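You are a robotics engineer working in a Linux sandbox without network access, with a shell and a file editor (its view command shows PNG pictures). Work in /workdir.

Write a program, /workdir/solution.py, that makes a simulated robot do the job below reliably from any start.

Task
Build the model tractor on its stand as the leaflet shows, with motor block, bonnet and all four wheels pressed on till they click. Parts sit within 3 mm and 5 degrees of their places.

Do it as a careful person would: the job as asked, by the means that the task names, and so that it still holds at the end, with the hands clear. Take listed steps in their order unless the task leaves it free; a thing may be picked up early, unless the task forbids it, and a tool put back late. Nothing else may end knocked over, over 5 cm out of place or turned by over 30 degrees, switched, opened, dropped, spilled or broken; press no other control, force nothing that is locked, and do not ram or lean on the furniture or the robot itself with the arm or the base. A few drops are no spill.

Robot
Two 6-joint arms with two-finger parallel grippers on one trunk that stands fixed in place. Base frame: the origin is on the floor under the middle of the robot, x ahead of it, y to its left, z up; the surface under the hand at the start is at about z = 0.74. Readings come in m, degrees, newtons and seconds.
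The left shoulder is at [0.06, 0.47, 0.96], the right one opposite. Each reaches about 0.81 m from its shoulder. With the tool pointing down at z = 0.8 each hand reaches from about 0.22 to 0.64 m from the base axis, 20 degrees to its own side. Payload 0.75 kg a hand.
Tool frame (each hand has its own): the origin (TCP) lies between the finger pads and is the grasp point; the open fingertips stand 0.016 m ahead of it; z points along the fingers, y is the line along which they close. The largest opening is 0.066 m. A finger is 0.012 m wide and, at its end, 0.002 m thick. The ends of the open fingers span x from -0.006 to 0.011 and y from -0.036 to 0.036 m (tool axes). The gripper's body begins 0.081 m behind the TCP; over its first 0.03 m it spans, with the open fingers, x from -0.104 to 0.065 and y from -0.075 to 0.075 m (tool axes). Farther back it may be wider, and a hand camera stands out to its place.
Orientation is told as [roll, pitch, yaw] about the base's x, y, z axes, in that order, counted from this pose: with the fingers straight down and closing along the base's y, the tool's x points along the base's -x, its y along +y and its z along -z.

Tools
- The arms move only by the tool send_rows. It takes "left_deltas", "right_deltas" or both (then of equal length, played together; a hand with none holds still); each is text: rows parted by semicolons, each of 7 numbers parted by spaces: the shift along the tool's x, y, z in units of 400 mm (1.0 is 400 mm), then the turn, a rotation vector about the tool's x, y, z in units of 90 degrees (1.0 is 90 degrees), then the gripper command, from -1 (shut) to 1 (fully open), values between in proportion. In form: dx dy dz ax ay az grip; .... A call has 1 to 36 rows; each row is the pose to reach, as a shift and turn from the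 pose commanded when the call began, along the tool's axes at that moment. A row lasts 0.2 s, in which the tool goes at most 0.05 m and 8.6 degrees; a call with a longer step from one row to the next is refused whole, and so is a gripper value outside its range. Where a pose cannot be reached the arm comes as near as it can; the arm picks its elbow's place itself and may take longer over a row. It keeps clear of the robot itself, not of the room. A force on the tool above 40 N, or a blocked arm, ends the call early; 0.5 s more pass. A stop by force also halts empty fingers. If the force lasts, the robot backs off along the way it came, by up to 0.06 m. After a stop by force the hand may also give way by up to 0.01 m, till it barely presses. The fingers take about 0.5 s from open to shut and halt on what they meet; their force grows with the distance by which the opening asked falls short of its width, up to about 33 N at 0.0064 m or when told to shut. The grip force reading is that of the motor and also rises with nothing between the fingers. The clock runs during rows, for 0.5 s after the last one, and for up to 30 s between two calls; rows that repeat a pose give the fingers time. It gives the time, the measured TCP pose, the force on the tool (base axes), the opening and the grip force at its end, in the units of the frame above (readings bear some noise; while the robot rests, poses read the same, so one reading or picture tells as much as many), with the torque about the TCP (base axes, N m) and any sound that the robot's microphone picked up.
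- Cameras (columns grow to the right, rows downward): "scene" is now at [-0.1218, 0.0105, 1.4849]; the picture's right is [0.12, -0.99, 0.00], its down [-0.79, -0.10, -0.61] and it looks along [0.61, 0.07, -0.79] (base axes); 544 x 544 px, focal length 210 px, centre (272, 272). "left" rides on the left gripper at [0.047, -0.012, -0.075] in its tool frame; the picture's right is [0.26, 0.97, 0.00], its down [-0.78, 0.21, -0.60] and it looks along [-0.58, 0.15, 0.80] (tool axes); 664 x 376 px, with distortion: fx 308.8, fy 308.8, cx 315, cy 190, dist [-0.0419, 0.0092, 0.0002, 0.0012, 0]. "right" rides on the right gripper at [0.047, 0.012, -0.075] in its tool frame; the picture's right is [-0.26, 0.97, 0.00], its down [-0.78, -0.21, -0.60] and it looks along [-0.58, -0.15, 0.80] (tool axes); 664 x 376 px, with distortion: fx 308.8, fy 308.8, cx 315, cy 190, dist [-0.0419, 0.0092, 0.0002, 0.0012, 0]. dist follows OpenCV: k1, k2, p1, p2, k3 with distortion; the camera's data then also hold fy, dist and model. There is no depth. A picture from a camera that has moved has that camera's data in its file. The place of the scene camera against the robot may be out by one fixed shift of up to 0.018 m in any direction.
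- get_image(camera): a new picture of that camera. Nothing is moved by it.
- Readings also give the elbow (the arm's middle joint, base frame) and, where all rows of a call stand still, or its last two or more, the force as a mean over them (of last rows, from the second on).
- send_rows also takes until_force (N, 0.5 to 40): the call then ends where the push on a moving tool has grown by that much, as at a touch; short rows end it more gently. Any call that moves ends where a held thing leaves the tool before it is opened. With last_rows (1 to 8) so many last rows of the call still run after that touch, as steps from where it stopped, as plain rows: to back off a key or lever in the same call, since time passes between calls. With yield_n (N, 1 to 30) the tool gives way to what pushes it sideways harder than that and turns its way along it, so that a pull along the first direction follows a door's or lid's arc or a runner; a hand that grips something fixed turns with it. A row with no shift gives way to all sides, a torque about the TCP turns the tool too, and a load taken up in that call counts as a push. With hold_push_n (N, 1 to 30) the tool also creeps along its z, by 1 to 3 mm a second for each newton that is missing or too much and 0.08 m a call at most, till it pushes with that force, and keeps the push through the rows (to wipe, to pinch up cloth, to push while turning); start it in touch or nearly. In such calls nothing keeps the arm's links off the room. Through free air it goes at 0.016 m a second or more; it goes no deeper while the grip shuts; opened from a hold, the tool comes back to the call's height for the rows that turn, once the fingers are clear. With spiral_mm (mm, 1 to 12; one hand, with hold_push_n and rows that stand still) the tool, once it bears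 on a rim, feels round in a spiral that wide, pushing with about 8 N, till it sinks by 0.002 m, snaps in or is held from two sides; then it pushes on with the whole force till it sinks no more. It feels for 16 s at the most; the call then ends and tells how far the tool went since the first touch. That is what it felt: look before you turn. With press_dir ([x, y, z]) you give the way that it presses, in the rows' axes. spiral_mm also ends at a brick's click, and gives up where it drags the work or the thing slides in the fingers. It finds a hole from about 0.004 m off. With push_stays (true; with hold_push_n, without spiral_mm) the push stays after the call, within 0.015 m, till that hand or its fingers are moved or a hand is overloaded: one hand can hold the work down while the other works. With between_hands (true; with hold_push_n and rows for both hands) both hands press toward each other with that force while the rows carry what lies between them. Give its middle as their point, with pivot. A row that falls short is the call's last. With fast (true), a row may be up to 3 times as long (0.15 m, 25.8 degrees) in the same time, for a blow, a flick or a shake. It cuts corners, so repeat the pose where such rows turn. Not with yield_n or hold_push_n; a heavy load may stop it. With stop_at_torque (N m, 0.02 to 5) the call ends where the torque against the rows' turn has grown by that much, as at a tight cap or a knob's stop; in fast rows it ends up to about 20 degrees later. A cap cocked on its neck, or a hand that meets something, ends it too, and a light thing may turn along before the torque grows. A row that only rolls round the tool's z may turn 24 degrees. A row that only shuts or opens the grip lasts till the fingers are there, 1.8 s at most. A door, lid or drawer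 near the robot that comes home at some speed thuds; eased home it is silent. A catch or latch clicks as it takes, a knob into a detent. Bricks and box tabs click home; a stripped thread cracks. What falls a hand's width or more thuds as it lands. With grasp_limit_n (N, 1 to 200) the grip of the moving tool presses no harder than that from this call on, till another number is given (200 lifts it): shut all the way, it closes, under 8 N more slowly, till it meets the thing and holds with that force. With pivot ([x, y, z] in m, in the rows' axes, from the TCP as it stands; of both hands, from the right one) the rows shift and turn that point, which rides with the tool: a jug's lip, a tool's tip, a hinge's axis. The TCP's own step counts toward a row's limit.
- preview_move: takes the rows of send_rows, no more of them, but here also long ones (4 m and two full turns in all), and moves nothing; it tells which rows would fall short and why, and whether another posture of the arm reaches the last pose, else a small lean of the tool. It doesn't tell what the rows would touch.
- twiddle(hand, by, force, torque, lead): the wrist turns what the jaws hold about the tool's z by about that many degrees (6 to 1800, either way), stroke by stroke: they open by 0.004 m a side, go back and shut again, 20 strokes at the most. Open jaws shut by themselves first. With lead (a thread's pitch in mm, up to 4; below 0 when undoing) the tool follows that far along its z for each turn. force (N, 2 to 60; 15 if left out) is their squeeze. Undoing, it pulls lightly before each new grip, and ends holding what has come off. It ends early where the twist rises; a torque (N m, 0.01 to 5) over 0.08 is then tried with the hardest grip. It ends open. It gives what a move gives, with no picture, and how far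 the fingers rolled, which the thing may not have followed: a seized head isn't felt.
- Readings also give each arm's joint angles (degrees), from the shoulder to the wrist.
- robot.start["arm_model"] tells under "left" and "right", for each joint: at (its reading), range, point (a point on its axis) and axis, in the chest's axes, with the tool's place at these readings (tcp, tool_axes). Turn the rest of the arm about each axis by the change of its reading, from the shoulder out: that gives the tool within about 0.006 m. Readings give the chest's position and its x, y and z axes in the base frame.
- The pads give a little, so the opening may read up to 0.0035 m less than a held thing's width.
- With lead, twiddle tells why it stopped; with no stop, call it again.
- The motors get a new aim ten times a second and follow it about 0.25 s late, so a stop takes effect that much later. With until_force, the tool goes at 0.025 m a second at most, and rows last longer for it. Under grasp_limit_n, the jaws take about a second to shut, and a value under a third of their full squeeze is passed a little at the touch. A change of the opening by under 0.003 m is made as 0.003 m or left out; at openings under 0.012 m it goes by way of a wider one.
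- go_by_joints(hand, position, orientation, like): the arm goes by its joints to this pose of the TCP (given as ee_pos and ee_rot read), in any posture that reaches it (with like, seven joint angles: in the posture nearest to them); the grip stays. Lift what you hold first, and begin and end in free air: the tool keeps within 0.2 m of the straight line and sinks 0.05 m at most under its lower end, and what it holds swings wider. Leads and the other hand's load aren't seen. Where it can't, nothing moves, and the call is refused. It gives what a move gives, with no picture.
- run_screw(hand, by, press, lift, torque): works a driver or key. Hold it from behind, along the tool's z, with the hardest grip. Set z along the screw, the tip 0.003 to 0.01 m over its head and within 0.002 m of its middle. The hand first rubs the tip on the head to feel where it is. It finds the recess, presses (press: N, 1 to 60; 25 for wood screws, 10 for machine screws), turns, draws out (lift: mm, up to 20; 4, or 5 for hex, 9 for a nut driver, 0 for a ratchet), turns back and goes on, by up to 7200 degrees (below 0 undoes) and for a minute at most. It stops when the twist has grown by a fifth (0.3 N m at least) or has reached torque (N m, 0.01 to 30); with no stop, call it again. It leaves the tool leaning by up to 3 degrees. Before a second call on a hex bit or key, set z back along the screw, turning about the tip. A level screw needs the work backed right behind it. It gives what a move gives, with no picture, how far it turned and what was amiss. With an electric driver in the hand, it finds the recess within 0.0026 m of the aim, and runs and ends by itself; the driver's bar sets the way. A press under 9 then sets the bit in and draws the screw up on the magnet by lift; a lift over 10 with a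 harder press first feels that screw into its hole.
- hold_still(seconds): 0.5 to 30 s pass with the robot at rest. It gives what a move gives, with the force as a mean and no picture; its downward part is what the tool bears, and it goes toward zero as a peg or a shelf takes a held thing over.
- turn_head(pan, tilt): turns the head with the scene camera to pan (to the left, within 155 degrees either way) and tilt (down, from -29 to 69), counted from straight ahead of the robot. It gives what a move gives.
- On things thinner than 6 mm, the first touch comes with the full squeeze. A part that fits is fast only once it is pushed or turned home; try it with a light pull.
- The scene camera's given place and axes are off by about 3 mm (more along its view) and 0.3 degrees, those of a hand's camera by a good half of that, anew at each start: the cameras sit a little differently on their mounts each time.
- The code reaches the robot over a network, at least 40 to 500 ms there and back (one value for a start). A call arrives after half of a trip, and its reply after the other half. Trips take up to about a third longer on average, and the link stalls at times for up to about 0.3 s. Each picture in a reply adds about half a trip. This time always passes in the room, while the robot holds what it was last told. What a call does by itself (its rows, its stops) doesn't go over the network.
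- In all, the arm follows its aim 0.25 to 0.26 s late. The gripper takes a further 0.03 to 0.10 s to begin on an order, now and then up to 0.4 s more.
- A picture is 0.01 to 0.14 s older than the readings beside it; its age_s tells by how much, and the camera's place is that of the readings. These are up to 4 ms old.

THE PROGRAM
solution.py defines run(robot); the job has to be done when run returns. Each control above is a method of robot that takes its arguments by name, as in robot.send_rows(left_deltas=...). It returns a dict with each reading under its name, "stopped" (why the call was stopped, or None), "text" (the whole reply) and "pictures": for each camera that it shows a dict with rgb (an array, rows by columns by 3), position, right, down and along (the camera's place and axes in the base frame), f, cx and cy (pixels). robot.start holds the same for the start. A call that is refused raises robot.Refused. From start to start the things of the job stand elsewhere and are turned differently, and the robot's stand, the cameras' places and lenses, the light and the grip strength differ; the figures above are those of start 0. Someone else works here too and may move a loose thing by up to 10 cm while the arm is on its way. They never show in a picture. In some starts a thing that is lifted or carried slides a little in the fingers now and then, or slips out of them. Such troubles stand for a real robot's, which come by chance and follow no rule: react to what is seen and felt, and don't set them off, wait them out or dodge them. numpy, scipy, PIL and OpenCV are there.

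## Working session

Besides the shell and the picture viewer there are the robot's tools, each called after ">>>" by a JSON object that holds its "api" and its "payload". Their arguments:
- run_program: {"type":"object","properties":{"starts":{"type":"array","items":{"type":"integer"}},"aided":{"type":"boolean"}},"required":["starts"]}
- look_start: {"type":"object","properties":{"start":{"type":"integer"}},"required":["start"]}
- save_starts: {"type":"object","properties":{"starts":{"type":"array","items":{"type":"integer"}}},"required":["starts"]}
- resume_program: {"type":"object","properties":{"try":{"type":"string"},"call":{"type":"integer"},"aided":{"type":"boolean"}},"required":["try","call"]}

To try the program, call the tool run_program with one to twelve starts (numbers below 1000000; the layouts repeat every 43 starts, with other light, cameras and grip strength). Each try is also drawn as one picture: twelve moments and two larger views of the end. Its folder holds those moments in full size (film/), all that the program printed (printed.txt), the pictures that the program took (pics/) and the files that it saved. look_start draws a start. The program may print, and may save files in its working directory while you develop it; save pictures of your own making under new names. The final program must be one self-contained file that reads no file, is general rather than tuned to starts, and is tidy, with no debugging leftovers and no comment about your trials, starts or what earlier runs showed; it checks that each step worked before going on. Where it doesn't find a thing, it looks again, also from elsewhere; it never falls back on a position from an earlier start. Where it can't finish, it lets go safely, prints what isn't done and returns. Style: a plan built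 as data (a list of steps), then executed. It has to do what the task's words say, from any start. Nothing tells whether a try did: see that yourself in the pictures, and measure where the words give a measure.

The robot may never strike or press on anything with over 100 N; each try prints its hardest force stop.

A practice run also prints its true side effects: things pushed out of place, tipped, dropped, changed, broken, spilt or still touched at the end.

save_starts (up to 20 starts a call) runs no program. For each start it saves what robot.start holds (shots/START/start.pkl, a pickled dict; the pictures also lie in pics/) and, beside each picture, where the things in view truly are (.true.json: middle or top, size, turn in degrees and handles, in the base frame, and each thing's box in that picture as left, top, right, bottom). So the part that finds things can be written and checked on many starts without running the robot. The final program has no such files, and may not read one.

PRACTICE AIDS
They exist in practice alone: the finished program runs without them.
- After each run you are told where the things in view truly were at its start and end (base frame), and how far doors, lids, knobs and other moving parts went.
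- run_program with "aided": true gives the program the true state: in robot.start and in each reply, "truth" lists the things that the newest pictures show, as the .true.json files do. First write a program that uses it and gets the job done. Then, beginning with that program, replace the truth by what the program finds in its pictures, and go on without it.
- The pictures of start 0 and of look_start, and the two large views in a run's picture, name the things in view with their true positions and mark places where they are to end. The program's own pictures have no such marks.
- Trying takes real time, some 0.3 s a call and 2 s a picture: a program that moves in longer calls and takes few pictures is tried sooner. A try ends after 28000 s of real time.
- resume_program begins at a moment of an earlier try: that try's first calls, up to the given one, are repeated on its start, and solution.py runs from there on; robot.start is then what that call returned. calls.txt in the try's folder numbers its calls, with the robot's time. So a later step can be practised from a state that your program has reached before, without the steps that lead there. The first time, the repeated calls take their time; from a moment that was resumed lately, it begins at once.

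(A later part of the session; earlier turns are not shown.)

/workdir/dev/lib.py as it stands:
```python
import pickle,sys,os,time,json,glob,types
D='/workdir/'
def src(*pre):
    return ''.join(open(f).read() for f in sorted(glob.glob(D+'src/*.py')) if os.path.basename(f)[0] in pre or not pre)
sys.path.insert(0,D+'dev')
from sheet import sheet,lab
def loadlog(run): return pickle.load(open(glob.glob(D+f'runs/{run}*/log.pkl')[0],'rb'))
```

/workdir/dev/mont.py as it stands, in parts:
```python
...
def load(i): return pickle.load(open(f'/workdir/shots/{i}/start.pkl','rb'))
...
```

```bash
cd /workdir; cat dev/kin.py dev/ba.py dev/models0.py; cat dev/fit.json
```

```text
import numpy as np, cv2, time, pickle, os
from scipy.spatial.transform import Rotation as Rot
R0=np.diag([-1.,1,-1])
def rpy2R(r): return Rot.from_euler('xyz',r,degrees=True).as_matrix()@R0
def R2rpy(R): return Rot.from_matrix(R@R0).as_euler('xyz',degrees=True)
def T(R=np.eye(3),p=(0,0,0)):
    M=np.eye(4); M[:3,:3]=R; M[:3,3]=p; return M
def inv(M): return T(M[:3,:3].T,-M[:3,:3].T@M[:3,3])
def ortho(M):
    u,s,v=np.linalg.svd(M[:3,:3]); return T(u@v,M[:3,3])
def camT(p): return ortho(T(np.array([p['right'],p['down'],p['along']]).T,p['position']))
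def expR(v): return cv2.Rodrigues(np.asarray(v,float))[0]
def logR(R): return Rot.from_matrix(R).as_rotvec()
class Kin:
    def __init__(s,m,chest):
        k=[0,1,3,4,5,6]
        s.q0=np.radians(np.array(m['at'])[k]); s.lim=np.radians(np.array(m['range'])[k])
        s.pt=np.array(m['point'])[k]+chest; s.ax=np.array(m['axis'])[k]; s.ax/=np.linalg.norm(s.ax,axis=1)[:,None]
        s.M=ortho(T(np.array(m['tool_axes']).T,np.array(m['tcp'])+chest))
    def fk(s,q,jac=False):
        A=np.eye(4); ax=[];pt=[]
        for i in range(6):
            ax.append(A[:3,:3]@s.ax[i]); pt.append(A[:3,:3]@s.pt[i]+A[:3,3])
            R=expR(s.ax[i]*(q[i]-s.q0[i])); A=A@T(R,s.pt[i]-R@s.pt[i])
        M=A@s.M
        if not jac: return M
        ax=np.array(ax);pt=np.array(pt)
        return M,np.vstack([np.cross(ax,M[:3,3]-pt).T,ax.T])
    def ik(s,G,q):
        q=np.array(q,float); w=np.array([1,1,1,.2,.2,.2])
        for it in range(60):
            M,J=s.fk(q,True); e=np.r_[G[:3,3]-M[:3,3],logR(G[:3,:3]@M[:3,:3].T)]*w
            if np.linalg.norm(e)<1e-5: break
            J=J*w[:,None]; d=np.linalg.solve(J.T@J+1e-5*np.eye(6),J.T@e)
            q+=d*min(1,0.4/np.abs(d).max()); q[2]=max(q[2],np.radians(20))
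        else: return None
        q[5]=(q[5]+np.pi)%(2*np.pi)-np.pi
        return q if np.all(q>s.lim[:,0]+.05) and np.all(q<s.lim[:,1]-.05) else None
class Bot:
    def __init__(s,robot):
        s.r=robot; s.last=robot.start; H=('left','right')
        s.cmd={h:s.pose(h) for h in H}
        s.grip={'left':1.,'right':1.}
        s.kin={h:Kin(robot.start['arm_model'][h],np.array(robot.start['chest position'])) for h in H}
        s.mount={h:inv(s.pose(h))@camT(robot.start['pictures'][h]) for h in H}
        s.log=[]; s.verbose=True
    def pose(s,h): return T(rpy2R(s.last[h+'_ee_rot']),s.last[h+'_ee_pos'])
    def q(s,h): return np.radians(np.array(s.last[h+'_joint angles'])[[0,1,3,4,5,6]])
    def ik(s,h,G): 
        q=s.kin[h].q0.copy(); q[5]=0
        for d in (0,1.6,-1.6):
            q[5]=d; r=s.kin[h].ik(G,q)
            if r is not None and abs(r[3])<2.0: return r
    def rows(s,h,poses,grip=None,**kw):
        if grip is not None: s.grip[h]=grip
        for i in range(0,len(poses),36):
            ch=poses[i:i+36]; I=inv(s.cmd[h])
            rows='; '.join(' '.join('%.6f'%x for x in [*((I@P)[:3,3]/0.4),*(logR((I@P)[:3,:3])/(np.pi/2)),s.grip[h]]) for P in ch)
            s.last=s.r.send_rows(**{h+'_deltas':rows},**kw); s.cmd[h]=ch[-1]
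            if s.last['stopped']: break
        if s.verbose:
            print(h,'to',np.round(s.cmd[h][:3,3],4),'err',np.round((s.pose(h)-s.cmd[h])[:3,3]*1000,1),np.round(np.degrees(logR(s.pose(h)[:3,:3]@s.cmd[h][:3,:3].T)),1),'F',s.last[h+'_ft_force'],'gap',s.last[h+'_finger_gap'],s.last['stopped'])
        return s.last
    def path(s,h,A,G,v=0.03,w=7.5):
        qa,qb=s.ik(h,A),s.ik(h,G)
        if qa is None: qa=s.q(h)
        if qb is None: return None
        n=max(1,int(np.ceil(max(np.linalg.norm(G[:3,3]-A[:3,3])/v,np.degrees(np.linalg.norm(qb-qa))*1.2/w))))
        out=[]
        for f in (np.arange(n)+1)/n:
            out.append(s.kin[h].fk(qa+(qb-qa)*f))
        out[-1]=G
        return out
    def move(s,h,G,grip=None,hold=0,**kw):
        p=s.path(h,s.cmd[h],G)
        if p is None: print('unreachable',G[:3,3]); return None
        p=s.fine(s.cmd[h],p)
        return s.rows(h,p+[G]*hold,grip,**kw)
    def fine(s,A,p):
        out=[]
        for B in p:
            D=inv(A)@B; n=int(np.ceil(max(np.linalg.norm(D[:3,3])/.045,np.degrees(np.linalg.norm(logR(D[:3,:3])))/8,1e-6)))
            out+=[A@T(expR(logR(D[:3,:3])*f),D[:3,3]*f) for f in (np.arange(n)+1)/n]; A=B
        return out
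    def line(s,h,G,v=0.03,grip=None,hold=0,**kw):
        A=s.cmd[h]; D=inv(A)@G
        n=int(np.ceil(max(np.linalg.norm(D[:3,3])/v,np.degrees(np.linalg.norm(logR(D[:3,:3])))/7,1e-6)))
        return s.rows(h,[A@T(expR(logR(D[:3,:3])*f),D[:3,3]*f) for f in (np.arange(n)+1)/n]+[G]*hold,grip,**kw)
    def snap(s,c,tag=''):
        r=s.r.get_image(camera=c); s.log.append(dict(cam=c,tag=tag,pic=r['pictures'][c],truth=r.get('truth'),last={k:v for k,v in s.last.items() if k not in('pictures','text')},cmd=dict(s.cmd))); return r
    def save(s): pickle.dump(s.log,open('log.pkl','wb'))
GP=np.array([[x,y,z] for x in(-.104,0,.08) for y in(-.075,0,.075) for z in(-.081,-.11)]+[[0,y,z] for y,z in((.036,.016),(-.036,.016),(.055,-.03),(-.055,-.03))]+[[.075,y,-.06] for y in(-.03,.03)])
import sys; sys.path.insert(0,'/workdir/dev')
from lib import *
from types import SimpleNamespace as NS
exec(src('a','b'))
exec(open(D+'src/c0_colours.py').read())
exec(src('d')); exec(open(D+'dev/models0.py').read())
FM={'left':[[(217,93),(216,128),(88,376),(0,376),(0,110)],[(416,142),(400,170),(439,376),(664,376),(664,262),(620,252)]]}
FM['right']=[[(427,90),(424,127),(562,376),(664,376),(664,104)],[(223,141),(237,169),(205,376),(0,376),(0,255),(40,247)]]
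CAST=pickle.load(open(D+'dev/cast.pkl','rb')) if os.path.exists(D+'dev/cast.pkl') else {}
def ground(p):
    g=np.mgrid[4:p.height:8,4:p.width:8][::-1].reshape(2,-1).T; r=p.rays(g)@p.pose[:3,:3].T
    q=p.pose[:3,3]+r*((745-p.pose[2,3])/np.minimum(r[:,2],-.01))[:,None]
    k=p.shows(g)&(q[:,0]>270)&(q[:,0]<640)&(abs(q[:,1])<480)
    return p.rgb[g[k,1],g[k,0]]
def white_of(p,cast):
    if cast is None: return p.white
    c=ground(p)/cast; c=c[c[:,0]>0.4*np.percentile(c[:,0],90)]
    return (cast*np.percentile(c[:,0],60)).astype(np.float32)
def mkpic(e):
    p=Picture(e['pic']); m=np.zeros((p.height,p.width),np.uint8)
    for poly in FM[e['cam']]: cv2.fillPoly(m,[np.array(poly)],1)
    p.hidden=cv2.dilate(m,np.ones((9,9),np.uint8))>0; p.e=e
    if 'true_cam' in e: p.pose=e['true_cam']; p.white=white_of(p,CAST.get((e['n'],e['cam'])))
    return p
def refine(p,model,M,spans=(8,6,4,3,2,2),others=(),prior=None):
    for span in spans:
        E=visible_edges(p,model,M,others)
        if len(E.points)<10: return M,0
        d,w,J=match_edges(p,E,M,span); w=w*E.trust
        J=np.c_[J[:,:3],J[:,3:]-np.cross(model.middle,J[:,:3])]; x=np.zeros(6)
        for it in range(5):
            r=d-J@x; ww=w/(1+(r/max(.6,span/2/(1+it)))**2)**2
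            x=np.linalg.solve((J.T*ww)@J+np.diag([.02]*3+[20]*3),(J.T*ww)@d)
        M=M@shift(*model.middle)@twist(x)@shift(*-model.middle)
    r=d-J@x
    return M,(w*np.exp(-r*r/1.5)).sum()/E.trust.sum()
def overlay(p,items,scale=3,pad=12,gam=.65,crop=None):
    uv=[];
    for i,(model,M) in enumerate(items):
        E=visible_edges(p,model,M,[o for j,o in enumerate(items) if j!=i],spacing=2.0); uv.append(p.project(apply(M,E.points)))
    a=np.vstack(uv if crop is None else [uv[crop]]); 
    if len(a)==0: a=np.array([[0,0],[p.width,p.height]])
    lo=np.maximum(a.min(0).astype(int)-pad,0); hi=a.max(0).astype(int)+pad
    im=(255*(p.rgb[lo[1]:hi[1],lo[0]:hi[0],::-1]/255)**gam).astype(np.uint8)
    if scale>20: scale=scale/max(im.shape[:2])
    im=cv2.resize(im,None,fx=scale,fy=scale,interpolation=cv2.INTER_CUBIC)
    for k,u in enumerate(uv):
        for q in ((u-lo+.5)*scale-.5)*16: cv2.circle(im,(int(q[0]),int(q[1])),12,[(255,0,255),(0,255,0),(0,0,255),(255,255,0)][k%4],-1,cv2.LINE_AA,4)
    return np.ascontiguousarray(im[::-1,::-1])
def bundle(fn,P,views,fixed=(),spans=(4,3,3,2,2,2),sig=1.0,cons=None):
    """views: list of [picture, in_camera]"""
    keys=[k for k in P if k not in fixed]; P0=dict(P); P=dict(P); n=len(keys)
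    for span in spans:
        m=Model(fn(NS(**P)))
        dV=np.array([(np.vstack([s.rings.reshape(-1,3) for s in fn(NS(**{**P,k:P[k]+.01}))])-m.corners)/.01 for k in keys])
        dR=np.array([(np.array([s.radius for s in fn(NS(**{**P,k:P[k]+.01}))])-m.radii)/.01 for k in keys])
        data=[]; anch=[]
        for v in views:
            p,M=v[:2]; E=visible_edges(p,m,M,v[2] if len(v)>2 else (),spacing=2.0); d,w,J=match_edges(p,E,M,span); w=w*E.trust
            ed,sh=E.source; dp=dV[:,m.ends[ed,0]]*(1-sh)[:,None]+dV[:,m.ends[ed,1]]*sh[:,None]
            base=m.corners[m.ends[ed,0]]*(1-sh)[:,None]+m.corners[m.ends[ed,1]]*sh[:,None]
            dp=dp+dR[:,m.owner[ed],None]*unit(E.points-base)
            data.append([d,w,J,np.einsum('knj,nj->nk',dp,J[:,:3]),np.zeros(6)]); anch.append(untwist(inverse(M)@p.anchor) if hasattr(p,'anchor') else None)
        y=np.zeros(n); dev=np.array([P0[k]-P[k] for k in keys])
        for it in range(4):
            H=np.eye(n)/sig**2*3; g=H@dev; bk=[]
            if cons:
                c0=np.array(cons(NS(**P))); Jc=np.array([(np.array(cons(NS(**{**P,k:P[k]+.01})))-c0)/.01 for k in keys]).T
                H=H+Jc.T@Jc*3000; g=g-Jc.T@c0*3000
            for (d,w,J,K,x),an in zip(data,anch):
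                Pm=np.diag([.02]*3+[20]*3) if an is None else np.diag([.4]*3+[3000]*3)
                r=d-J@x-K@y; ww=w/(1+(r/max(.6,span/2/(1+it)))**2)**2
                A=np.linalg.inv((J.T*ww)@J+Pm); B=(J.T*ww)@K; a=(J.T*ww)@d+(0 if an is None else Pm@an)
                H=H+(K.T*ww)@K-B.T@A@B; g=g+(K.T*ww)@d-B.T@A@a; bk.append((A,B,a))
            y=np.linalg.solve(H,g)
            for t,(A,B,a) in zip(data,bk): t[4]=A@(a-B@y)
        for v,t in zip(views,data): v[1]=v[1]@twist(t[4])
        for k,dy in zip(keys,y): P[k]+=dy
    r=np.concatenate([d-J@x-K@y for d,w,J,K,x in data]); w=np.concatenate([t[1] for t in data])
    print('support %.3f'%((w*np.exp(-r*r/1.5)).mean()),'mad %.2f'%np.median(np.abs(r[w>.3*np.median(w)])))
    return {k:round(float(v),2) for k,v in P.items()}
def truth_pose(t): return shift(t['centre'][0]*1000,t['centre'][1]*1000,740)@turn(Z,t['yaw']-90)
def read_tcp(e):
    h=e['cam']; return pose(Rotation.from_euler('xyz',e['last'][h+'_ee_rot'],degrees=True).as_matrix()@np.diag([-1.,1,-1]),np.array(e['last'][h+'_ee_pos'])*1000)
# parametric models for fitting (dev only)
def m_chassis(p):
    s=[box(-p.pl,p.pl,-p.pw,p.pw,0,p.pt,'blue',p.pr),
       box(p.fx0,p.fx1,-p.fw,p.fw,p.fz0,p.fz1,'frame',1.0),
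       box(p.fx1-3,p.nx1,-p.nw,p.nw,p.nz0,p.nz1,'frame',0.8),
       box(p.hx0,p.hx1,-p.hw,p.hw,p.hz0,p.hz1,'frame',p.hr),
       box(p.hx0-p.tl,p.hx0,-p.tw,p.tw,p.tz0,p.tz1,'black',0.5),
       box(p.ax-p.aw,p.ax+p.aw,-p.ay,p.ay,p.az-p.aw,p.az+p.aw,'frame',0.8),
       peg(p.mr,0,p.fz1,p.mrr,p.ph),peg(p.mf,0,p.fz1,p.mfr,p.ph),peg(p.sf,0,p.hz1,p.r,p.ph),peg(p.sr,0,p.hz1,p.r,p.ph)]
    for x in (p.p0,p.p1):
        s+=[lathe((x,0,p.pt),Z,[(0,p.fr),(p.fh,p.fr2)],'steel',20),rod((x,0,p.pt+p.fh),(x,0,p.fz0),p.por,'steel')]
    for k in (1,-1):
        s+=[box(p.sx0,p.sx1,k*(p.hw-2),k*p.sy,p.sz0,p.hz1,'frame',0.8),
            box(p.bx0,p.bx1,k*p.hw,k*p.by,p.bz-2.4,p.bz,'black',0.4),
            lathe((p.rx,k*p.hw,p.rz),k*Y,[(0,p.tr0),(p.ty-p.hw,p.tr1)],'frame',18),
            lathe((p.rx,k*p.ty,p.rz),k*Y,[(0,p.cr),(p.cy-p.ty,p.cr)],'steel',18),
            peg(p.rx,k*p.cy,p.rz,p.rr,p.ry-p.cy,k*Y),
            lathe((p.ax,k*p.ay,p.az),k*Y,[(0,p.fcr),(p.fcy-p.ay,p.fcr)],'steel',18),
            peg(p.ax,k*p.fcy,p.az,p.far,p.fy-p.fcy,k*Y),
            peg(p.grx,k*p.gry,p.fz1,p.r,p.ph),peg(p.bax,k*p.bay,p.nz1,p.r,p.ph),peg(p.dax,k*p.day,p.hz1,p.r,p.ph),
            peg(p.rox,k*p.roy,p.hz1,p.r,p.ph),peg(p.g0,k*p.gy,p.hz1,p.r,p.ph),peg(p.g1,k*p.gy,p.hz1,p.r,p.ph)]
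    return s
P_chassis=dict(pl=105,pw=62,pt=7,pr=.5,fx0=-9,fx1=75,fw=13,fz0=54,fz1=66.3,nx1=96.3,nw=11.7,nz0=50,nz1=56,hx0=-94.5,hx1=-10,hw=15.3,hz0=54,hz1=80,hr=1.8,tl=11,tw=4,tz0=56,tz1=60,
 ax=58,aw=4,ay=33,az=48.4,mr=3.6,mf=40,mrr=2,mfr=3.5,ph=8,sf=-56.5,sr=-68.5,r=2.5,p0=-62,p1=25.7,fr=10,fh=3,fr2=6,por=5,sx0=-76,sx1=-48,sy=34.3,sz0=75,bx0=-33.5,bx1=-10,by=32,bz=60,
 rx=-62,rz=66.6,tr0=10,tr1=8,ty=34,cr=5.5,cy=37,rr=3,ry=54.4,fcr=5,fcy=35,far=2.5,fy=45.3,grx=64,gry=7.3,bax=87,bay=6.8,dax=-21,day=7.2,rox=-88,roy=9,g0=-70.6,g1=-54.4,gy=27.4)

def m_motor(p):
    s=[box(p.x0,p.x1,-p.w,p.w,0,p.h,'grey',p.r),box(p.hx0,p.hx1,-p.hw,p.hw,p.h-2,p.hh,'grey',p.r),
       peg(p.pf,0,p.hh,p.pfr,p.ph),peg(p.pb,0,p.hh,p.pbr,p.ph),
       spot((p.sf,0,0),-Z,p.sfr,'black'),spot((p.sb,0,0),-Z,p.sbr,'black'),
       rod((p.m0,p.my,p.mz),(p.m1,p.my,p.mz),p.mr,'copper'),
       rod((p.k0,p.ky,p.kz),(p.k1,p.ky,p.kz),p.kr,'black'),rod((p.cx,p.cy,p.c0),(p.cx,p.cy,p.c1),p.cr,'cream')]
    s+=[rod((x,p.my,p.mz),(x,p.my,p.mz1),p.mr2,'copper') for x in np.linspace(p.m0+1.5,p.m1-1.5,4)]
    return s
P_motor=dict(x0=-29,x1=29,w=12,h=22,r=1.2,hx0=-26,hx1=26,hw=10,hh=30,pf=16,pb=-16,pfr=3.5,pbr=2.5,ph=8,sf=18.2,sb=-18.2,sfr=4.2,sbr=2.7,m0=-21,m1=21,my=12.5,mz=19,mr=1.6,mz1=26,mr2=1.2,k0=-23,k1=-8,ky=11,kz=7,kr=3,cx=16,cy=11.5,c0=3,c1=13,cr=2.5)
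def m_grille(p):
    s=[box(p.x0,p.x1,-p.w,p.w,0,p.h,'cream',p.r),box(p.x1,p.x1+p.bt,-p.bw,p.bw,p.b0,p.b1,'bars')]
    s+=[lathe((p.l0,k*p.ly,p.lz),X,[(0,p.lr0),(p.l1*.55,p.lr1),(p.l1,p.lr2)],'black') for k in(1,-1)]
    return s
P_grille=dict(x0=-7.5,x1=7.5,w=15,h=30,r=1.2,bt=.8,bw=12.5,b0=3,b1=27,l0=1,ly=18,lz=20,lr0=1.5,lr1=3.2,lr2=3.5,l1=6)
def m_dash(p):
    a=np.array([-np.sin(p.a/30),0,np.cos(p.a/30)]); f=np.array([p.cx,0,p.h])
    s=[box(p.x0,p.x1,-p.w,p.w,0,p.h,'teal',p.r),box(p.x0-.4,p.x0,-p.gw,p.gw,p.g0,p.g1,'bars'),
       lathe(f,a,[(-2,p.cr0),(p.cl,p.cr)],'black'),peg(*(f+a*p.cl),p.pr,p.ph,a),
       lathe((p.fx,p.fy,p.h),Z,[(0,p.fr),(p.fh,p.fr)],'steel')]
    return s
P_dash=dict(x0=-11,x1=11,w=15,h=30,r=1.8,gw=11,g0=18,g1=27,cx=-5,a=13,cr0=4,cr=4,cl=6,pr=2.5,ph=8,fx=5,fy=-8,fr=2.3,fh=1.6)
def m_bonnet(p):
    def ring(x,w,h,r): return [(x,w,0)]+[(x,w-r+r*np.cos(t),h-r+r*np.sin(t)) for t in np.radians([0,30,60,90])]+[(x,-w+r+r*np.cos(t),h-r+r*np.sin(t)) for t in np.radians([90,120,150,180])]+[(x,-w,0)]
    rs=[ring(p.x0,p.w,p.h,p.r),ring(p.x1-p.n,p.w,p.h,p.r),ring(p.x1-p.n*.5,p.w-p.nw*.134,p.h-p.nh*.134,p.r),ring(p.x1-p.n*.134,p.w-p.nw*.5,p.h-p.nh*.5,p.r*.8),ring(p.x1,p.w-p.nw,p.h-p.nh,p.r*.5)]
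    s=[Solid(np.array(rs),'teal'),peg(p.ax,p.ay,p.h,2.5,p.ph),peg(p.ex,p.ey,p.h,2.5,p.ph)]
    return s
P_bonnet=dict(x0=-40.5,x1=40.5,w=16.3,h=14,r=6,n=6,nw=5,nh=5,ax=-15,ay=-3,ex=19,ey=3,ph=8)
def m_seat(p):
    return [box(p.bx0,p.bx1,-p.bw,p.bw,0,p.z0,'black',p.br),box(p.x0,p.x1,-p.w,p.w,p.z0,p.z1,'brown',p.r),
       box(-p.t,p.t,-p.kw,p.kw,0,p.kh,'brown',p.kr).at(shift(p.kx,0,p.kz)@turn(Y,-p.ka*3))]
P_seat=dict(bx0=-11,bx1=11,bw=8,z0=12,br=.8,x0=-13,x1=14,w=15,z1=17.5,r=2,t=2.2,kw=14.5,kh=16,kr=1.8,kx=-11.5,kz=19,ka=0)
def m_ballast(p):
    return [box(-p.l,p.l,y-p.t,y+p.t,0,p.h,'yellow',p.r) for y in np.linspace(-p.w+p.t,p.w-p.t,6)]+[box(-p.cl,p.cl,-p.w+1,p.w-1,0,p.ch,'yellow')]+[spot((0,k*6.7,0),-Z,2.8,'black') for k in(1,-1)]
P_ballast=dict(l=9,t=2.3,h=18,r=.6,w=17,cl=7.5,ch=15)
def m_mudguard(p):
    def arc(r,t): return (r*np.sin(t),p.cz+r*np.cos(t))
    ts=np.linspace(-p.a/40,p.a/40,9)
    s=[box(-p.l,p.l,p.y0,p.y1,0,p.h,'teal',p.r),prism([arc(p.R-p.t,t) for t in ts]+[(p.fl,p.fz),(-p.fl,p.fz)],p.y1,p.y2,'teal'),
       lathe((0,p.ly,p.cz+p.R),Z,[(0,p.lr),(p.lh,p.lr)],'orange')]
    s+=[prism([arc(p.R-p.t,a),arc(p.R,a),arc(p.R,b),arc(p.R-p.t,b)],p.y1,p.y3,'teal') for a,b in zip(ts,ts[1:])]
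    return s
P_mudguard=dict(l=14,y0=-7,y1=7,h=13,r=1,y2=9,y3=25,R=46,t=2,cz=-14,a=26,fl=12,fz=0,ly=16,lr=2.2,lh=2)
def m_roll(p):
    c=[(p.y0,p.h-1),(p.y0,p.z1),(p.y1,p.z2),(p.y1,p.z3-p.c),(p.y1-p.c*.293,p.z3-p.c*.293),(p.y1-p.c,p.z3)]
    c=c+[(-y,z) for y,z in c[::-1]]
    return [box(-p.l,p.l,-p.w,p.w,0,p.h,'black',.6)]+[rod((0,*a),(0,*b),p.r,'black') for a,b in zip(c,c[1:])]
P_roll=dict(l=5,w=21,h=11,y0=17,z1=32,y1=22.5,z2=44,z3=77.5,c=6,r=2.5)
def m_steering(p):
    c=[(p.R*np.cos(t),p.R*np.sin(t),p.z) for t in np.linspace(0,2*np.pi,21)]
    return [lathe((0,0,0),Z,[(0,p.hr),(p.hh,p.hr2)],'black',16)]+[rod(a,b,p.r,'black') for a,b in zip(c,c[1:])]
P_steering=dict(R=14.5,z=15.4,r=1.6,hr=5.3,hr2=5.3,hh=12)
def m_air(p):
    return [lathe((0,0,0),Z,[(0,p.r),(p.h,p.r)],'red',18),lathe((0,0,0),Z,[(p.h,p.r1),(p.h1,p.r2),(p.h2,p.r3),(p.h3,2)],'red',18)]
P_air=dict(r=5.8,h=14,r1=8,h1=19,r2=8,h2=21,r3=5.5,h3=22)
def m_exhaust(p):
    return [lathe((0,0,0),Z,[(0,p.r),(p.h,p.r),(p.h1,p.r1)],'pipe',16),lathe((0,0,0),Z,[(p.h1,p.r1),(p.h2,p.r1)],'pipe')]
P_exhaust=dict(r=5.8,h=28,h1=31,r1=2.7,h2=48)
def m_wheel(p):
    # axis Z, socket face at z=0, tyre towards +z
    return [lathe((0,0,0),Z,[(0,p.r0),(p.b,p.R),(p.w-p.b,p.R),(p.w,p.r0)],'black',40),spot((0,0,0),-Z,p.rim,'cream',32),spot((0,0,p.w),Z,p.rim2,'cream',32),spot((0,0,p.hz-.2),-Z,p.hr,'black')]
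P_rear=dict(r0=37,b=2,R=40.5,w=22,rim=26,rim2=26,hz=0,hr=3.2)
P_front=dict(r0=20.5,b=2.5,R=23.3,w=14,rim=15,rim2=15,hz=0,hr=3.2)
{"motor": {"x0": -29.0, "x1": 28.52, "w": 11.84, "h": 21.81, "r": 1.2, "hx0": -26.72, "hx1": 26.59, "hw": 9.71, "hh": 29.61, "pf": 14.94, "pb": -15.55, "pfr": 2.97, "pbr": 1.58, "ph": 8.1, "sf": 18.06, "sb": -17.8, "sfr": 4.06, "sbr": 2.66, "m0": -20.92, "m1": 20.59, "my": 11.8, "mz": 19.06, "mr": 2.12, "mz1": 25.17, "mr2": 1.52, "k0": -23.89, "k1": -8.2, "ky": 11.17, "kz": 7.04, "kr": 2.97, "cx": 15.71, "cy": 11.3, "c0": 3.09, "c1": 12.4, "cr": 2.71}, "grille": {"x0": -7.5, "x1": 8.27, "w": 15.06, "h": 29.72, "r": 1.2, "bt": 0.93, "bw": 11.83, "b0": 3.24, "b1": 27.21, "l0": 2.6, "ly": 18.26, "lz": 21.02, "lr0": 0.64, "lr1": 3.31, "lr2": 3.6, "l1": 5.87}, "dash": {"x0": -8.76, "x1": 11.0, "w": 14.8, "h": 29.97, "r": 1.8, "gw": 11.94, "g0": 17.17, "g1": 26.84, "cx": -3.76, "a": 12.65, "cr0": 4.17, "cr": 4.1, "cl": 6.09, "pr": 2.39, "ph": 8.6, "fx": 5.69, "fy": -8.74, "fr": 1.94, "fh": 1.6}, "bonnet": {"x0": -40.5, "x1": 41.58, "w": 15.62, "h": 12.27, "r": 5.58, "n": 6.44, "nw": 4.02, "nh": 5.82, "ax": -16.11, "ay": -4.43, "ex": 19.22, "ey": 3.65, "ph": 8.0}, "seat": {"bx0": -11.0, "bx1": 11.9, "bw": 7.9, "z0": 12.48, "br": 0.8, "x0": -12.73, "x1": 13.67, "w": 14.93, "z1": 18.61, "r": 2.56, "t": 2.46, "kw": 13.79, "kh": 16.87, "kr": 1.92, "kx": -11.93, "kz": 17.91, "ka": 0.88}, "ballast": {"l": 8.8, "t": 2.26, "h": 17.56, "r": 0.6, "w": 16.91, "cl": 8.18, "ch": 16.07}, "mudguard": {"l": 13.92, "y0": -7.0, "y1": 7.7, "h": 14.07, "r": 1.0, "y2": 7.71, "y3": 25.19, "R": 48.13, "t": -0.08, "cz": -13.61, "a": 25.02, "fl": 12.72, "fz": -0.93, "ly": 16.17, "lr": 1.92, "lh": 1.73}, "roll": {"l": 5.04, "w": 19.1, "h": 10.81, "y0": 16.14, "z1": 33.93, "y1":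 21.19, "z2": 46.55, "z3": 76.78, "c": 6.18, "r": 2.81}, "steering": {"R": 14.81, "z": 15.42, "r": 1.52, "hr": 4.85, "hr2": 4.99, "hh": 11.67}, "exhaust": {"r": 6.17, "h": 27.4, "h1": 30.89, "r1": 2.52, "h2": 47.4}, "air": {"r": 5.83, "h": 15.13, "r1": 7.82, "h1": 20.33, "r2": 7.93, "h2": 21.0, "r3": 5.5, "h3": 22.0}, "rear": {"r0": 38.26, "b": 4.59, "R": 42.18, "w": 20.83, "rim": 26.87, "rim2": 27.04, "hz": -0.31, "hr": 2.96}, "front": {"r0": 21.01, "b": 2.06, "R": 24.14, "w": 12.6, "rim": 15.45, "rim2": 15.52, "hz": -0.39, "hr": 2.96}}
```

```bash
cd /workdir; cat dev/f1.py dev/f3.py dev/f7.py dev/sheet.py dev/tab.py dev/e4.py; ls start0/pics; ls runs
```

```text
exec(open('/workdir/dev/ba.py').read())
m=Model(m_chassis(NS(**P_chassis)))
def coarse(p,M):
    t=p.tones(cv2.resize(p.rgb,None,fx=.25,fy=.25,interpolation=cv2.INTER_AREA)); hid=cv2.resize(p.hidden.astype(np.float32),t.shape[1::-1])>0
    blue=np.clip((-t[...,1]-t[...,2]-.1)*5,-1,1)*~hid; dark=np.clip((-.5-t[...,0])*3,-1,1)*~hid
    g=np.mgrid[0:t.shape[0],0:t.shape[1]][::-1].reshape(2,-1).T*4+1.5; rays=p.rays(g); best=(-1e9,)
    for roll in (-6,-3,0,3,6):
      for dz in (-10,0,10):
        N=shift(z=dz)@turn(Z,roll)@M; I=inverse(N); _,hit,_=m.cast(I[:3,3],rays@I[:3,:3].T); hit=hit.reshape(blue.shape)
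        s=sum(cv2.matchTemplate(cv2.copyMakeBorder(a.astype(np.float32),12,12,12,12,0),b.astype(np.float32),cv2.TM_CCORR) for a,b in((blue,hit==0),(dark*.5,hit>=0)))
        j,i=np.unravel_index(s.argmax(),s.shape)
        if s.max()>best[0]: best=(s.max(),swing(Z,unit(np.array([(i-12)*4/330,(j-12)*4/330,1])))@N)
    return best[1]
views=[]
for run in('006_start25','006_start6'):
    for e in loadlog(run):
        if e['cam']=='scene': continue
        p=mkpic(e); W=truth_pose([t for t in e['truth'] if 'chassis' in t['name']][0]); p.W=W; p.run=run
        M=coarse(p,inverse(p.read_pose)@W)
        c=[refine(p,m,M@shift(z=50)@twist(np.random.randn(6)*[1,1,1,.03,.03,.01]*(k>0))@shift(z=-50),(12,10,8,6,4,3,2,2)) for k in range(4)]
        M,s=max(c,key=lambda a:a[1]); views.append([p,M]); print('%.2f'%s,end=' ')
pickle.dump([(v[0].e,v[1],v[0].W,v[0].run) for v in views],open('dev/chassis_views.pkl','wb'))
sheet([overlay(v[0],[(m,v[1])],640) for v in views[2:30:5]],3)
exec(open('/workdir/dev/ba.py').read())
import kin
from scipy.optimize import least_squares
P,V=pickle.load(open('dev/chassis_fit.pkl','rb'))
np.set_printoptions(precision=2,suppress=True,linewidth=170)
for run in('006_start25','006_start6'):
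  st=pickle.load(open(f'shots/{run[9:]}/start.pkl','rb'))
  for h in('left','right'):
    K=kin.Kin(st['arm_model'][h],np.array(st['chest position'])); S=[]
    for e,M,W,r in V:
        if r!=run or e['cam']!=h: continue
        p=Picture(e['pic']); tcp=read_tcp(e); q=np.radians(np.array(e['last'][h+'_joint angles'])[[0,1,3,4,5,6]])
        F,J=K.fk(q,True); J[:3]*=1000
        cmd=e['cmd'][h].copy(); cmd[:3,3]*=1000
        lag=np.linalg.solve(J,np.r_[cmd[:3,3]-tcp[:3,3],log_rot(cmd@inverse(tcp))])
        true=W@inverse(M)@inverse(p.read_pose)@tcp
        # gravity torque proxy: mass at the wrist and at the hand
        def tq(pt,upto): 
            t=(J[:3].T+np.cross(J[3:].T,pt-tcp[:3,3]))[:,2]/1000; t[upto:]=0; return t
        g=tq(apply(tcp,[0,0,-120]),6)+tq(apply(tcp,[0,0,-260]),3)
        S.append((tcp,true,J,g,lag,W,inverse(tcp)@p.read_pose))
    def fit(use):
        def res(x):
            o=[]
            for tcp,true,J,g,lag,W,mt in S:
                dq=x[:6]+x[6:12]*g+x[12:18]*np.tanh(lag/0.002)
                d=J@np.radians(dq); A=tcp.copy(); A[:3,3]+=d[:3]; A[:3,:3]=exp_rot(d[3:])@A[:3,:3]
                c=shift(*W[:3,3]); A=c@twist(np.r_[x[18:21],np.radians(x[21:24])])@inverse(c)@A@twist(np.r_[x[24:27],np.radians(x[27:30])])
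                o.append(np.r_[true[:3,3]-A[:3,3],np.degrees(log_rot(true@inverse(A)))*3])
            return np.r_[np.ravel(o),x*.3/use]
        x=least_squares(res,np.zeros(30),loss='soft_l1').x; r=res(x)[:-30].reshape(-1,6)
        print(run,h,len(S),'rms',np.sqrt((r**2).mean(0))/[1,1,1,3,3,3]); return x
    z=1e-4
    x=fit(np.r_[[3]*6,[z]*12,.5,.5,z,z,z,.3,[1.5]*3,[.2]*3]); print('   off',x[:6],'mount',x[24:])
    x=fit(np.r_[[3]*6,[3]*6,[z]*6,.5,.5,z,z,z,.3,[1.5]*3,[.2]*3]); print('   off',x[:6],'sag',x[6:12],'mount',x[24:])
    x=fit(np.r_[[3]*6,[3]*6,[.3]*6,[5]*3,[2]*3,[5]*3,[3]*3]); print('   off',x[:6],'sag',x[6:12],'lash',x[12:18],'\n   base',x[18:24],'mount',x[24:])
exec(open('/workdir/dev/f5.py').read().split("if __name__")[0])
FIXED={'motor':('x0','r'),'grille':('x0','r'),'dash':('x1','r'),'bonnet':('x0',),'seat':('bx0','br'),'ballast':('r',),'mudguard':('y0','r'),'rear':(),'front':()}
def best_of(p,m,M,n=6):
    c=shift(*m.middle); out=[]
    for k in range(n):
        N=M.copy(); N[:2,3]+=np.random.randn(2)*2*(k>0)
        N=refine(p,m,N,(8,6,4,3,2)); out.append((N[1]-max(0,apart(N[0]@c,M@c)[1]-3)*.02-max(0,apart(N[0]@c,M@c)[0]-4)*.02,N[0]))
    return max(out,key=lambda a:a[0])
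ims=[]
for kind in sys.argv[1].split(','):
    _,fn,P=KINDS[kind]; P={**P,**FIT.get(kind,{})}
    for rep in range(2):
        m=Model(fn(NS(**P)))
        import io,contextlib
        with contextlib.redirect_stdout(io.StringIO()): v=views_of(kind,m)
        for a in v: a.append(best_of(a[0],m,a[0].anchor)); a[1]=a[2][1]
        med=np.median([a[2][0] for a in v]); v=[a[:2] for a in v if a[2][0]>.7*med]
        P=bundle(fn,P,v,fixed=FIXED.get(kind,()),spans=(5,4,3,3,2,2),sig=1.5)
    print(kind,len(v),' '.join(f'{k}={x}' for k,x in P.items())); FIT[kind]=P; m=Model(fn(NS(**P)))
    v.sort(key=lambda a:a[1][2,3]); pickle.dump([(a[0].e['id'],a[1]) for a in v],open(f'dev/views_{kind}.pkl','wb'))
    ims+=[lab(overlay(v[i][0],[(m,v[i][1])],320),v[i][0].e['id'][2:]) for i in np.linspace(0,min(len(v)-1,9),int(sys.argv[2])).astype(int)]
json.dump(FIT,open('dev/fit.json','w')); sheet(ims,6)
import pickle,cv2,numpy as np,sys
def sheet(ims,cols,w=None,out='/workdir/v/m.png'):
    if w: ims=[cv2.resize(i,(w,int(i.shape[0]*w/i.shape[1])),interpolation=cv2.INTER_AREA if w<i.shape[1] else cv2.INTER_CUBIC) for i in ims]
    H=max(i.shape[0] for i in ims); W=max(i.shape[1] for i in ims)
    ims=[cv2.copyMakeBorder(i,0,H-i.shape[0],0,W-i.shape[1],0) for i in ims]
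    while len(ims)%cols: ims.append(np.zeros_like(ims[0]))
    cv2.imwrite(out,np.vstack([np.hstack(ims[j:j+cols]) for j in range(0,len(ims),cols)]))
def lab(im,t):
    im=np.ascontiguousarray(im); cv2.putText(im,str(t),(5,25),0,0.8,(0,255,255),2); return im
if __name__=='__main__':
    L=pickle.load(open(sys.argv[1]+'/log.pkl','rb'))
    idx=eval(sys.argv[2]) if len(sys.argv)>2 else range(len(L))
    sheet([lab(L[i]['pic']['rgb'][::-1,::-1,::-1],i) for i in idx if i<len(L) and L[i]['cam']!='scene'],int(sys.argv[3]) if len(sys.argv)>3 else 4,int(sys.argv[4]) if len(sys.argv)>4 else 480)
import json, numpy as np, collections
T=collections.defaultdict(list)
for i in range(43):
    seen={}
    for c in ('scene','left','right'):
        for t in json.load(open(f'shots/{i}/pics/000_{c}.true.json'))['things']:
            seen[(t['name'],tuple(t['centre']))]=t
    for t in seen.values():
        n=t['name']
        if n in('mudguard','rear tractor wheel','front tractor wheel'): n+= ' L' if t['centre'][1]>0 else ' R'
        T[n].append((i,t))
for n,l in T.items():
    c=np.array([t['centre'] for i,t in l])
    print('==',n,len(l),'size',set(tuple(t['size']) for i,t in l),'min',c.min(0),'max',c.max(0), set(k for i,t in l for k in t))
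    print('   tilt/foot/top',collections.Counter((t['tilt'],tuple(t['foot_top_z'])) for i,t in l).most_common())
    print('   yaw',sorted(int(t['yaw']) for i,t in l))
def run(robot):
    b=Bot(robot); b.verbose=False; rec=[]
    def note(tag,h): rec.append((tag,h,b.cmd[h].copy(),{k:v for k,v in b.last.items() if k not in('pictures','truth')}))
    park={'left':T(rpy2R([0,0,40]),[0.3,0.33,1.0]),'right':T(rpy2R([0,0,-40]),[0.3,-0.33,1.0])}
    for h in park: b.move(h,park[h])
    for h,G in (('left',T(rpy2R([0,-15,0]),[0.40,0.05,0.89])),('right',T(rpy2R([0,0,0]),[0.4,-0.28,0.88]))):
        b.move(h,G); q=b.ik(h,G)
        for a in list(range(0,16))+list(range(14,-16,-1))+list(range(-14,4)):
            b.rows(h,[b.kin[h].fk(q+np.radians(a*np.array([.04,.12,-.06,.08,.08,.08])))]); note('hyst',h)
        b.move(h,park[h])
    h='left'
    b.move('left',T(rpy2R([0,0,0]),[0.33,0.1,0.93]))
    for yaw in (0,90,45):
        b.move('left',T(rpy2R([0,0,yaw]),[0.33,0.1,0.93]))
        for z,pitch in ((0.93,-45),(0.9,-60)):
            b.move('right',T(Rot.from_euler('z',90,degrees=True).as_matrix()@rpy2R([0,pitch,0]),[0.33,-0.07,z])); b.snap('right',('finger',yaw))
    for g in (.5,0,-.3,-.6,-1):
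        b.line('left',b.cmd['left'],grip=g,hold=3); b.snap('left',('gap',g)); note('gap','left')
    b.snap('right',('finger',45))
    b.move('right',park['right'])
    b.move('left',T(rpy2R([0,0,0]),[0.36,0.16,0.85]))
    b.line('left',T(rpy2R([0,0,0]),[0.36,0.16,0.785]),v=.01); note('press',h)
    for i in range(22):
        b.line('left',T(rpy2R([0,0,0]),[0.36,0.16,0.782-.003*i]),v=.01); note('press',h)
        if b.last['stopped'] or b.last['left_ft_force'][2]>25: break
    b.snap('left','press')
    b.line('left',T(rpy2R([0,0,0]),[0.36,0.16,0.80]),v=.01); note('up',h)
    b.line('left',T(rpy2R([0,0,0]),[0.36,0.16,0.79]),v=.01); note('up',h)
    b.line('left',T(rpy2R([0,0,0]),[0.36,0.16,0.73]),v=.004,until_force=5); note('until',h)
    b.rows('left',[b.cmd['left']]); note('same',h)
    b.rows('left',[b.cmd['left']]*15,hold_push_n=15); note('push',h)
    b.rows('left',[b.cmd['left']]); note('same',h)
    b.line('left',T(b.cmd['left'][:3,:3],b.cmd['left'][:3,3]+[0,0,.06]),v=.01); note('up',h)
    pickle.dump(rec,open('rec.pkl','wb')); b.save()
000_left.json
000_left.png
000_right.json
000_right.png
000_scene.json
000_scene.png
002_start1
005_start0
006_start25
006_start6
007_start25
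007_start6
008_start25
```

View /workdir/start0/pics/000_scene.png

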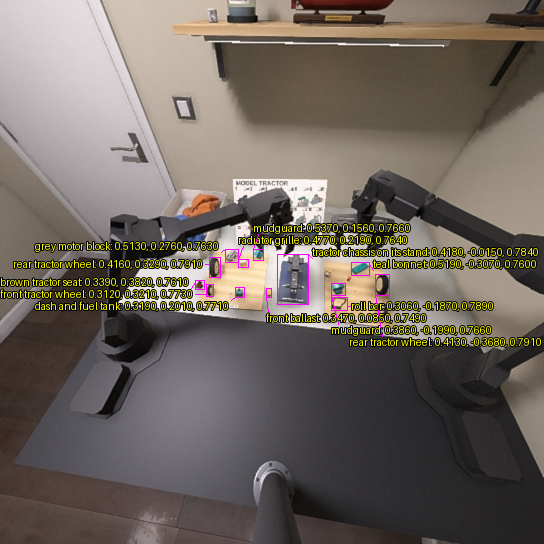

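```bash
cd /workdir; cat dev/lib.py; python3 - <<'E'
import pickle
L=pickle.load(open('runs/008_start25/log.pkl','rb'))
for i,e in enumerate(L): print(i,e['cam'],e['tag'],e['last']['left_finger_gap'])
E
python3 dev/sheet.py runs/008_start25 'range(13)' 3 560
```

```text
import pickle,sys,os,time,json,glob,types
D='/workdir/'
def src(*pre):
    return ''.join(open(f).read() for f in sorted(glob.glob(D+'src/*.py')) if os.path.basename(f)[0] in pre or not pre)
sys.path.insert(0,D+'dev')
from sheet import sheet,lab
def loadlog(run): return pickle.load(open(glob.glob(D+f'runs/{run}*/log.pkl')[0],'rb'))
0 right ('finger', 0) 0.066
1 right ('finger', 0) 0.066
2 right ('finger', 90) 0.066
3 right ('finger', 90) 0.066
4 right ('finger', 45) 0.066
5 right ('finger', 45) 0.066
6 left ('gap', 0.5) 0.0501
7 left ('gap', 0) 0.033
8 left ('gap', -0.3) 0.0231
9 left ('gap', -0.6) 0.0129
10 left ('gap', -1) 0.0
11 right ('finger', 45) 0.0
12 left press 0.0
```

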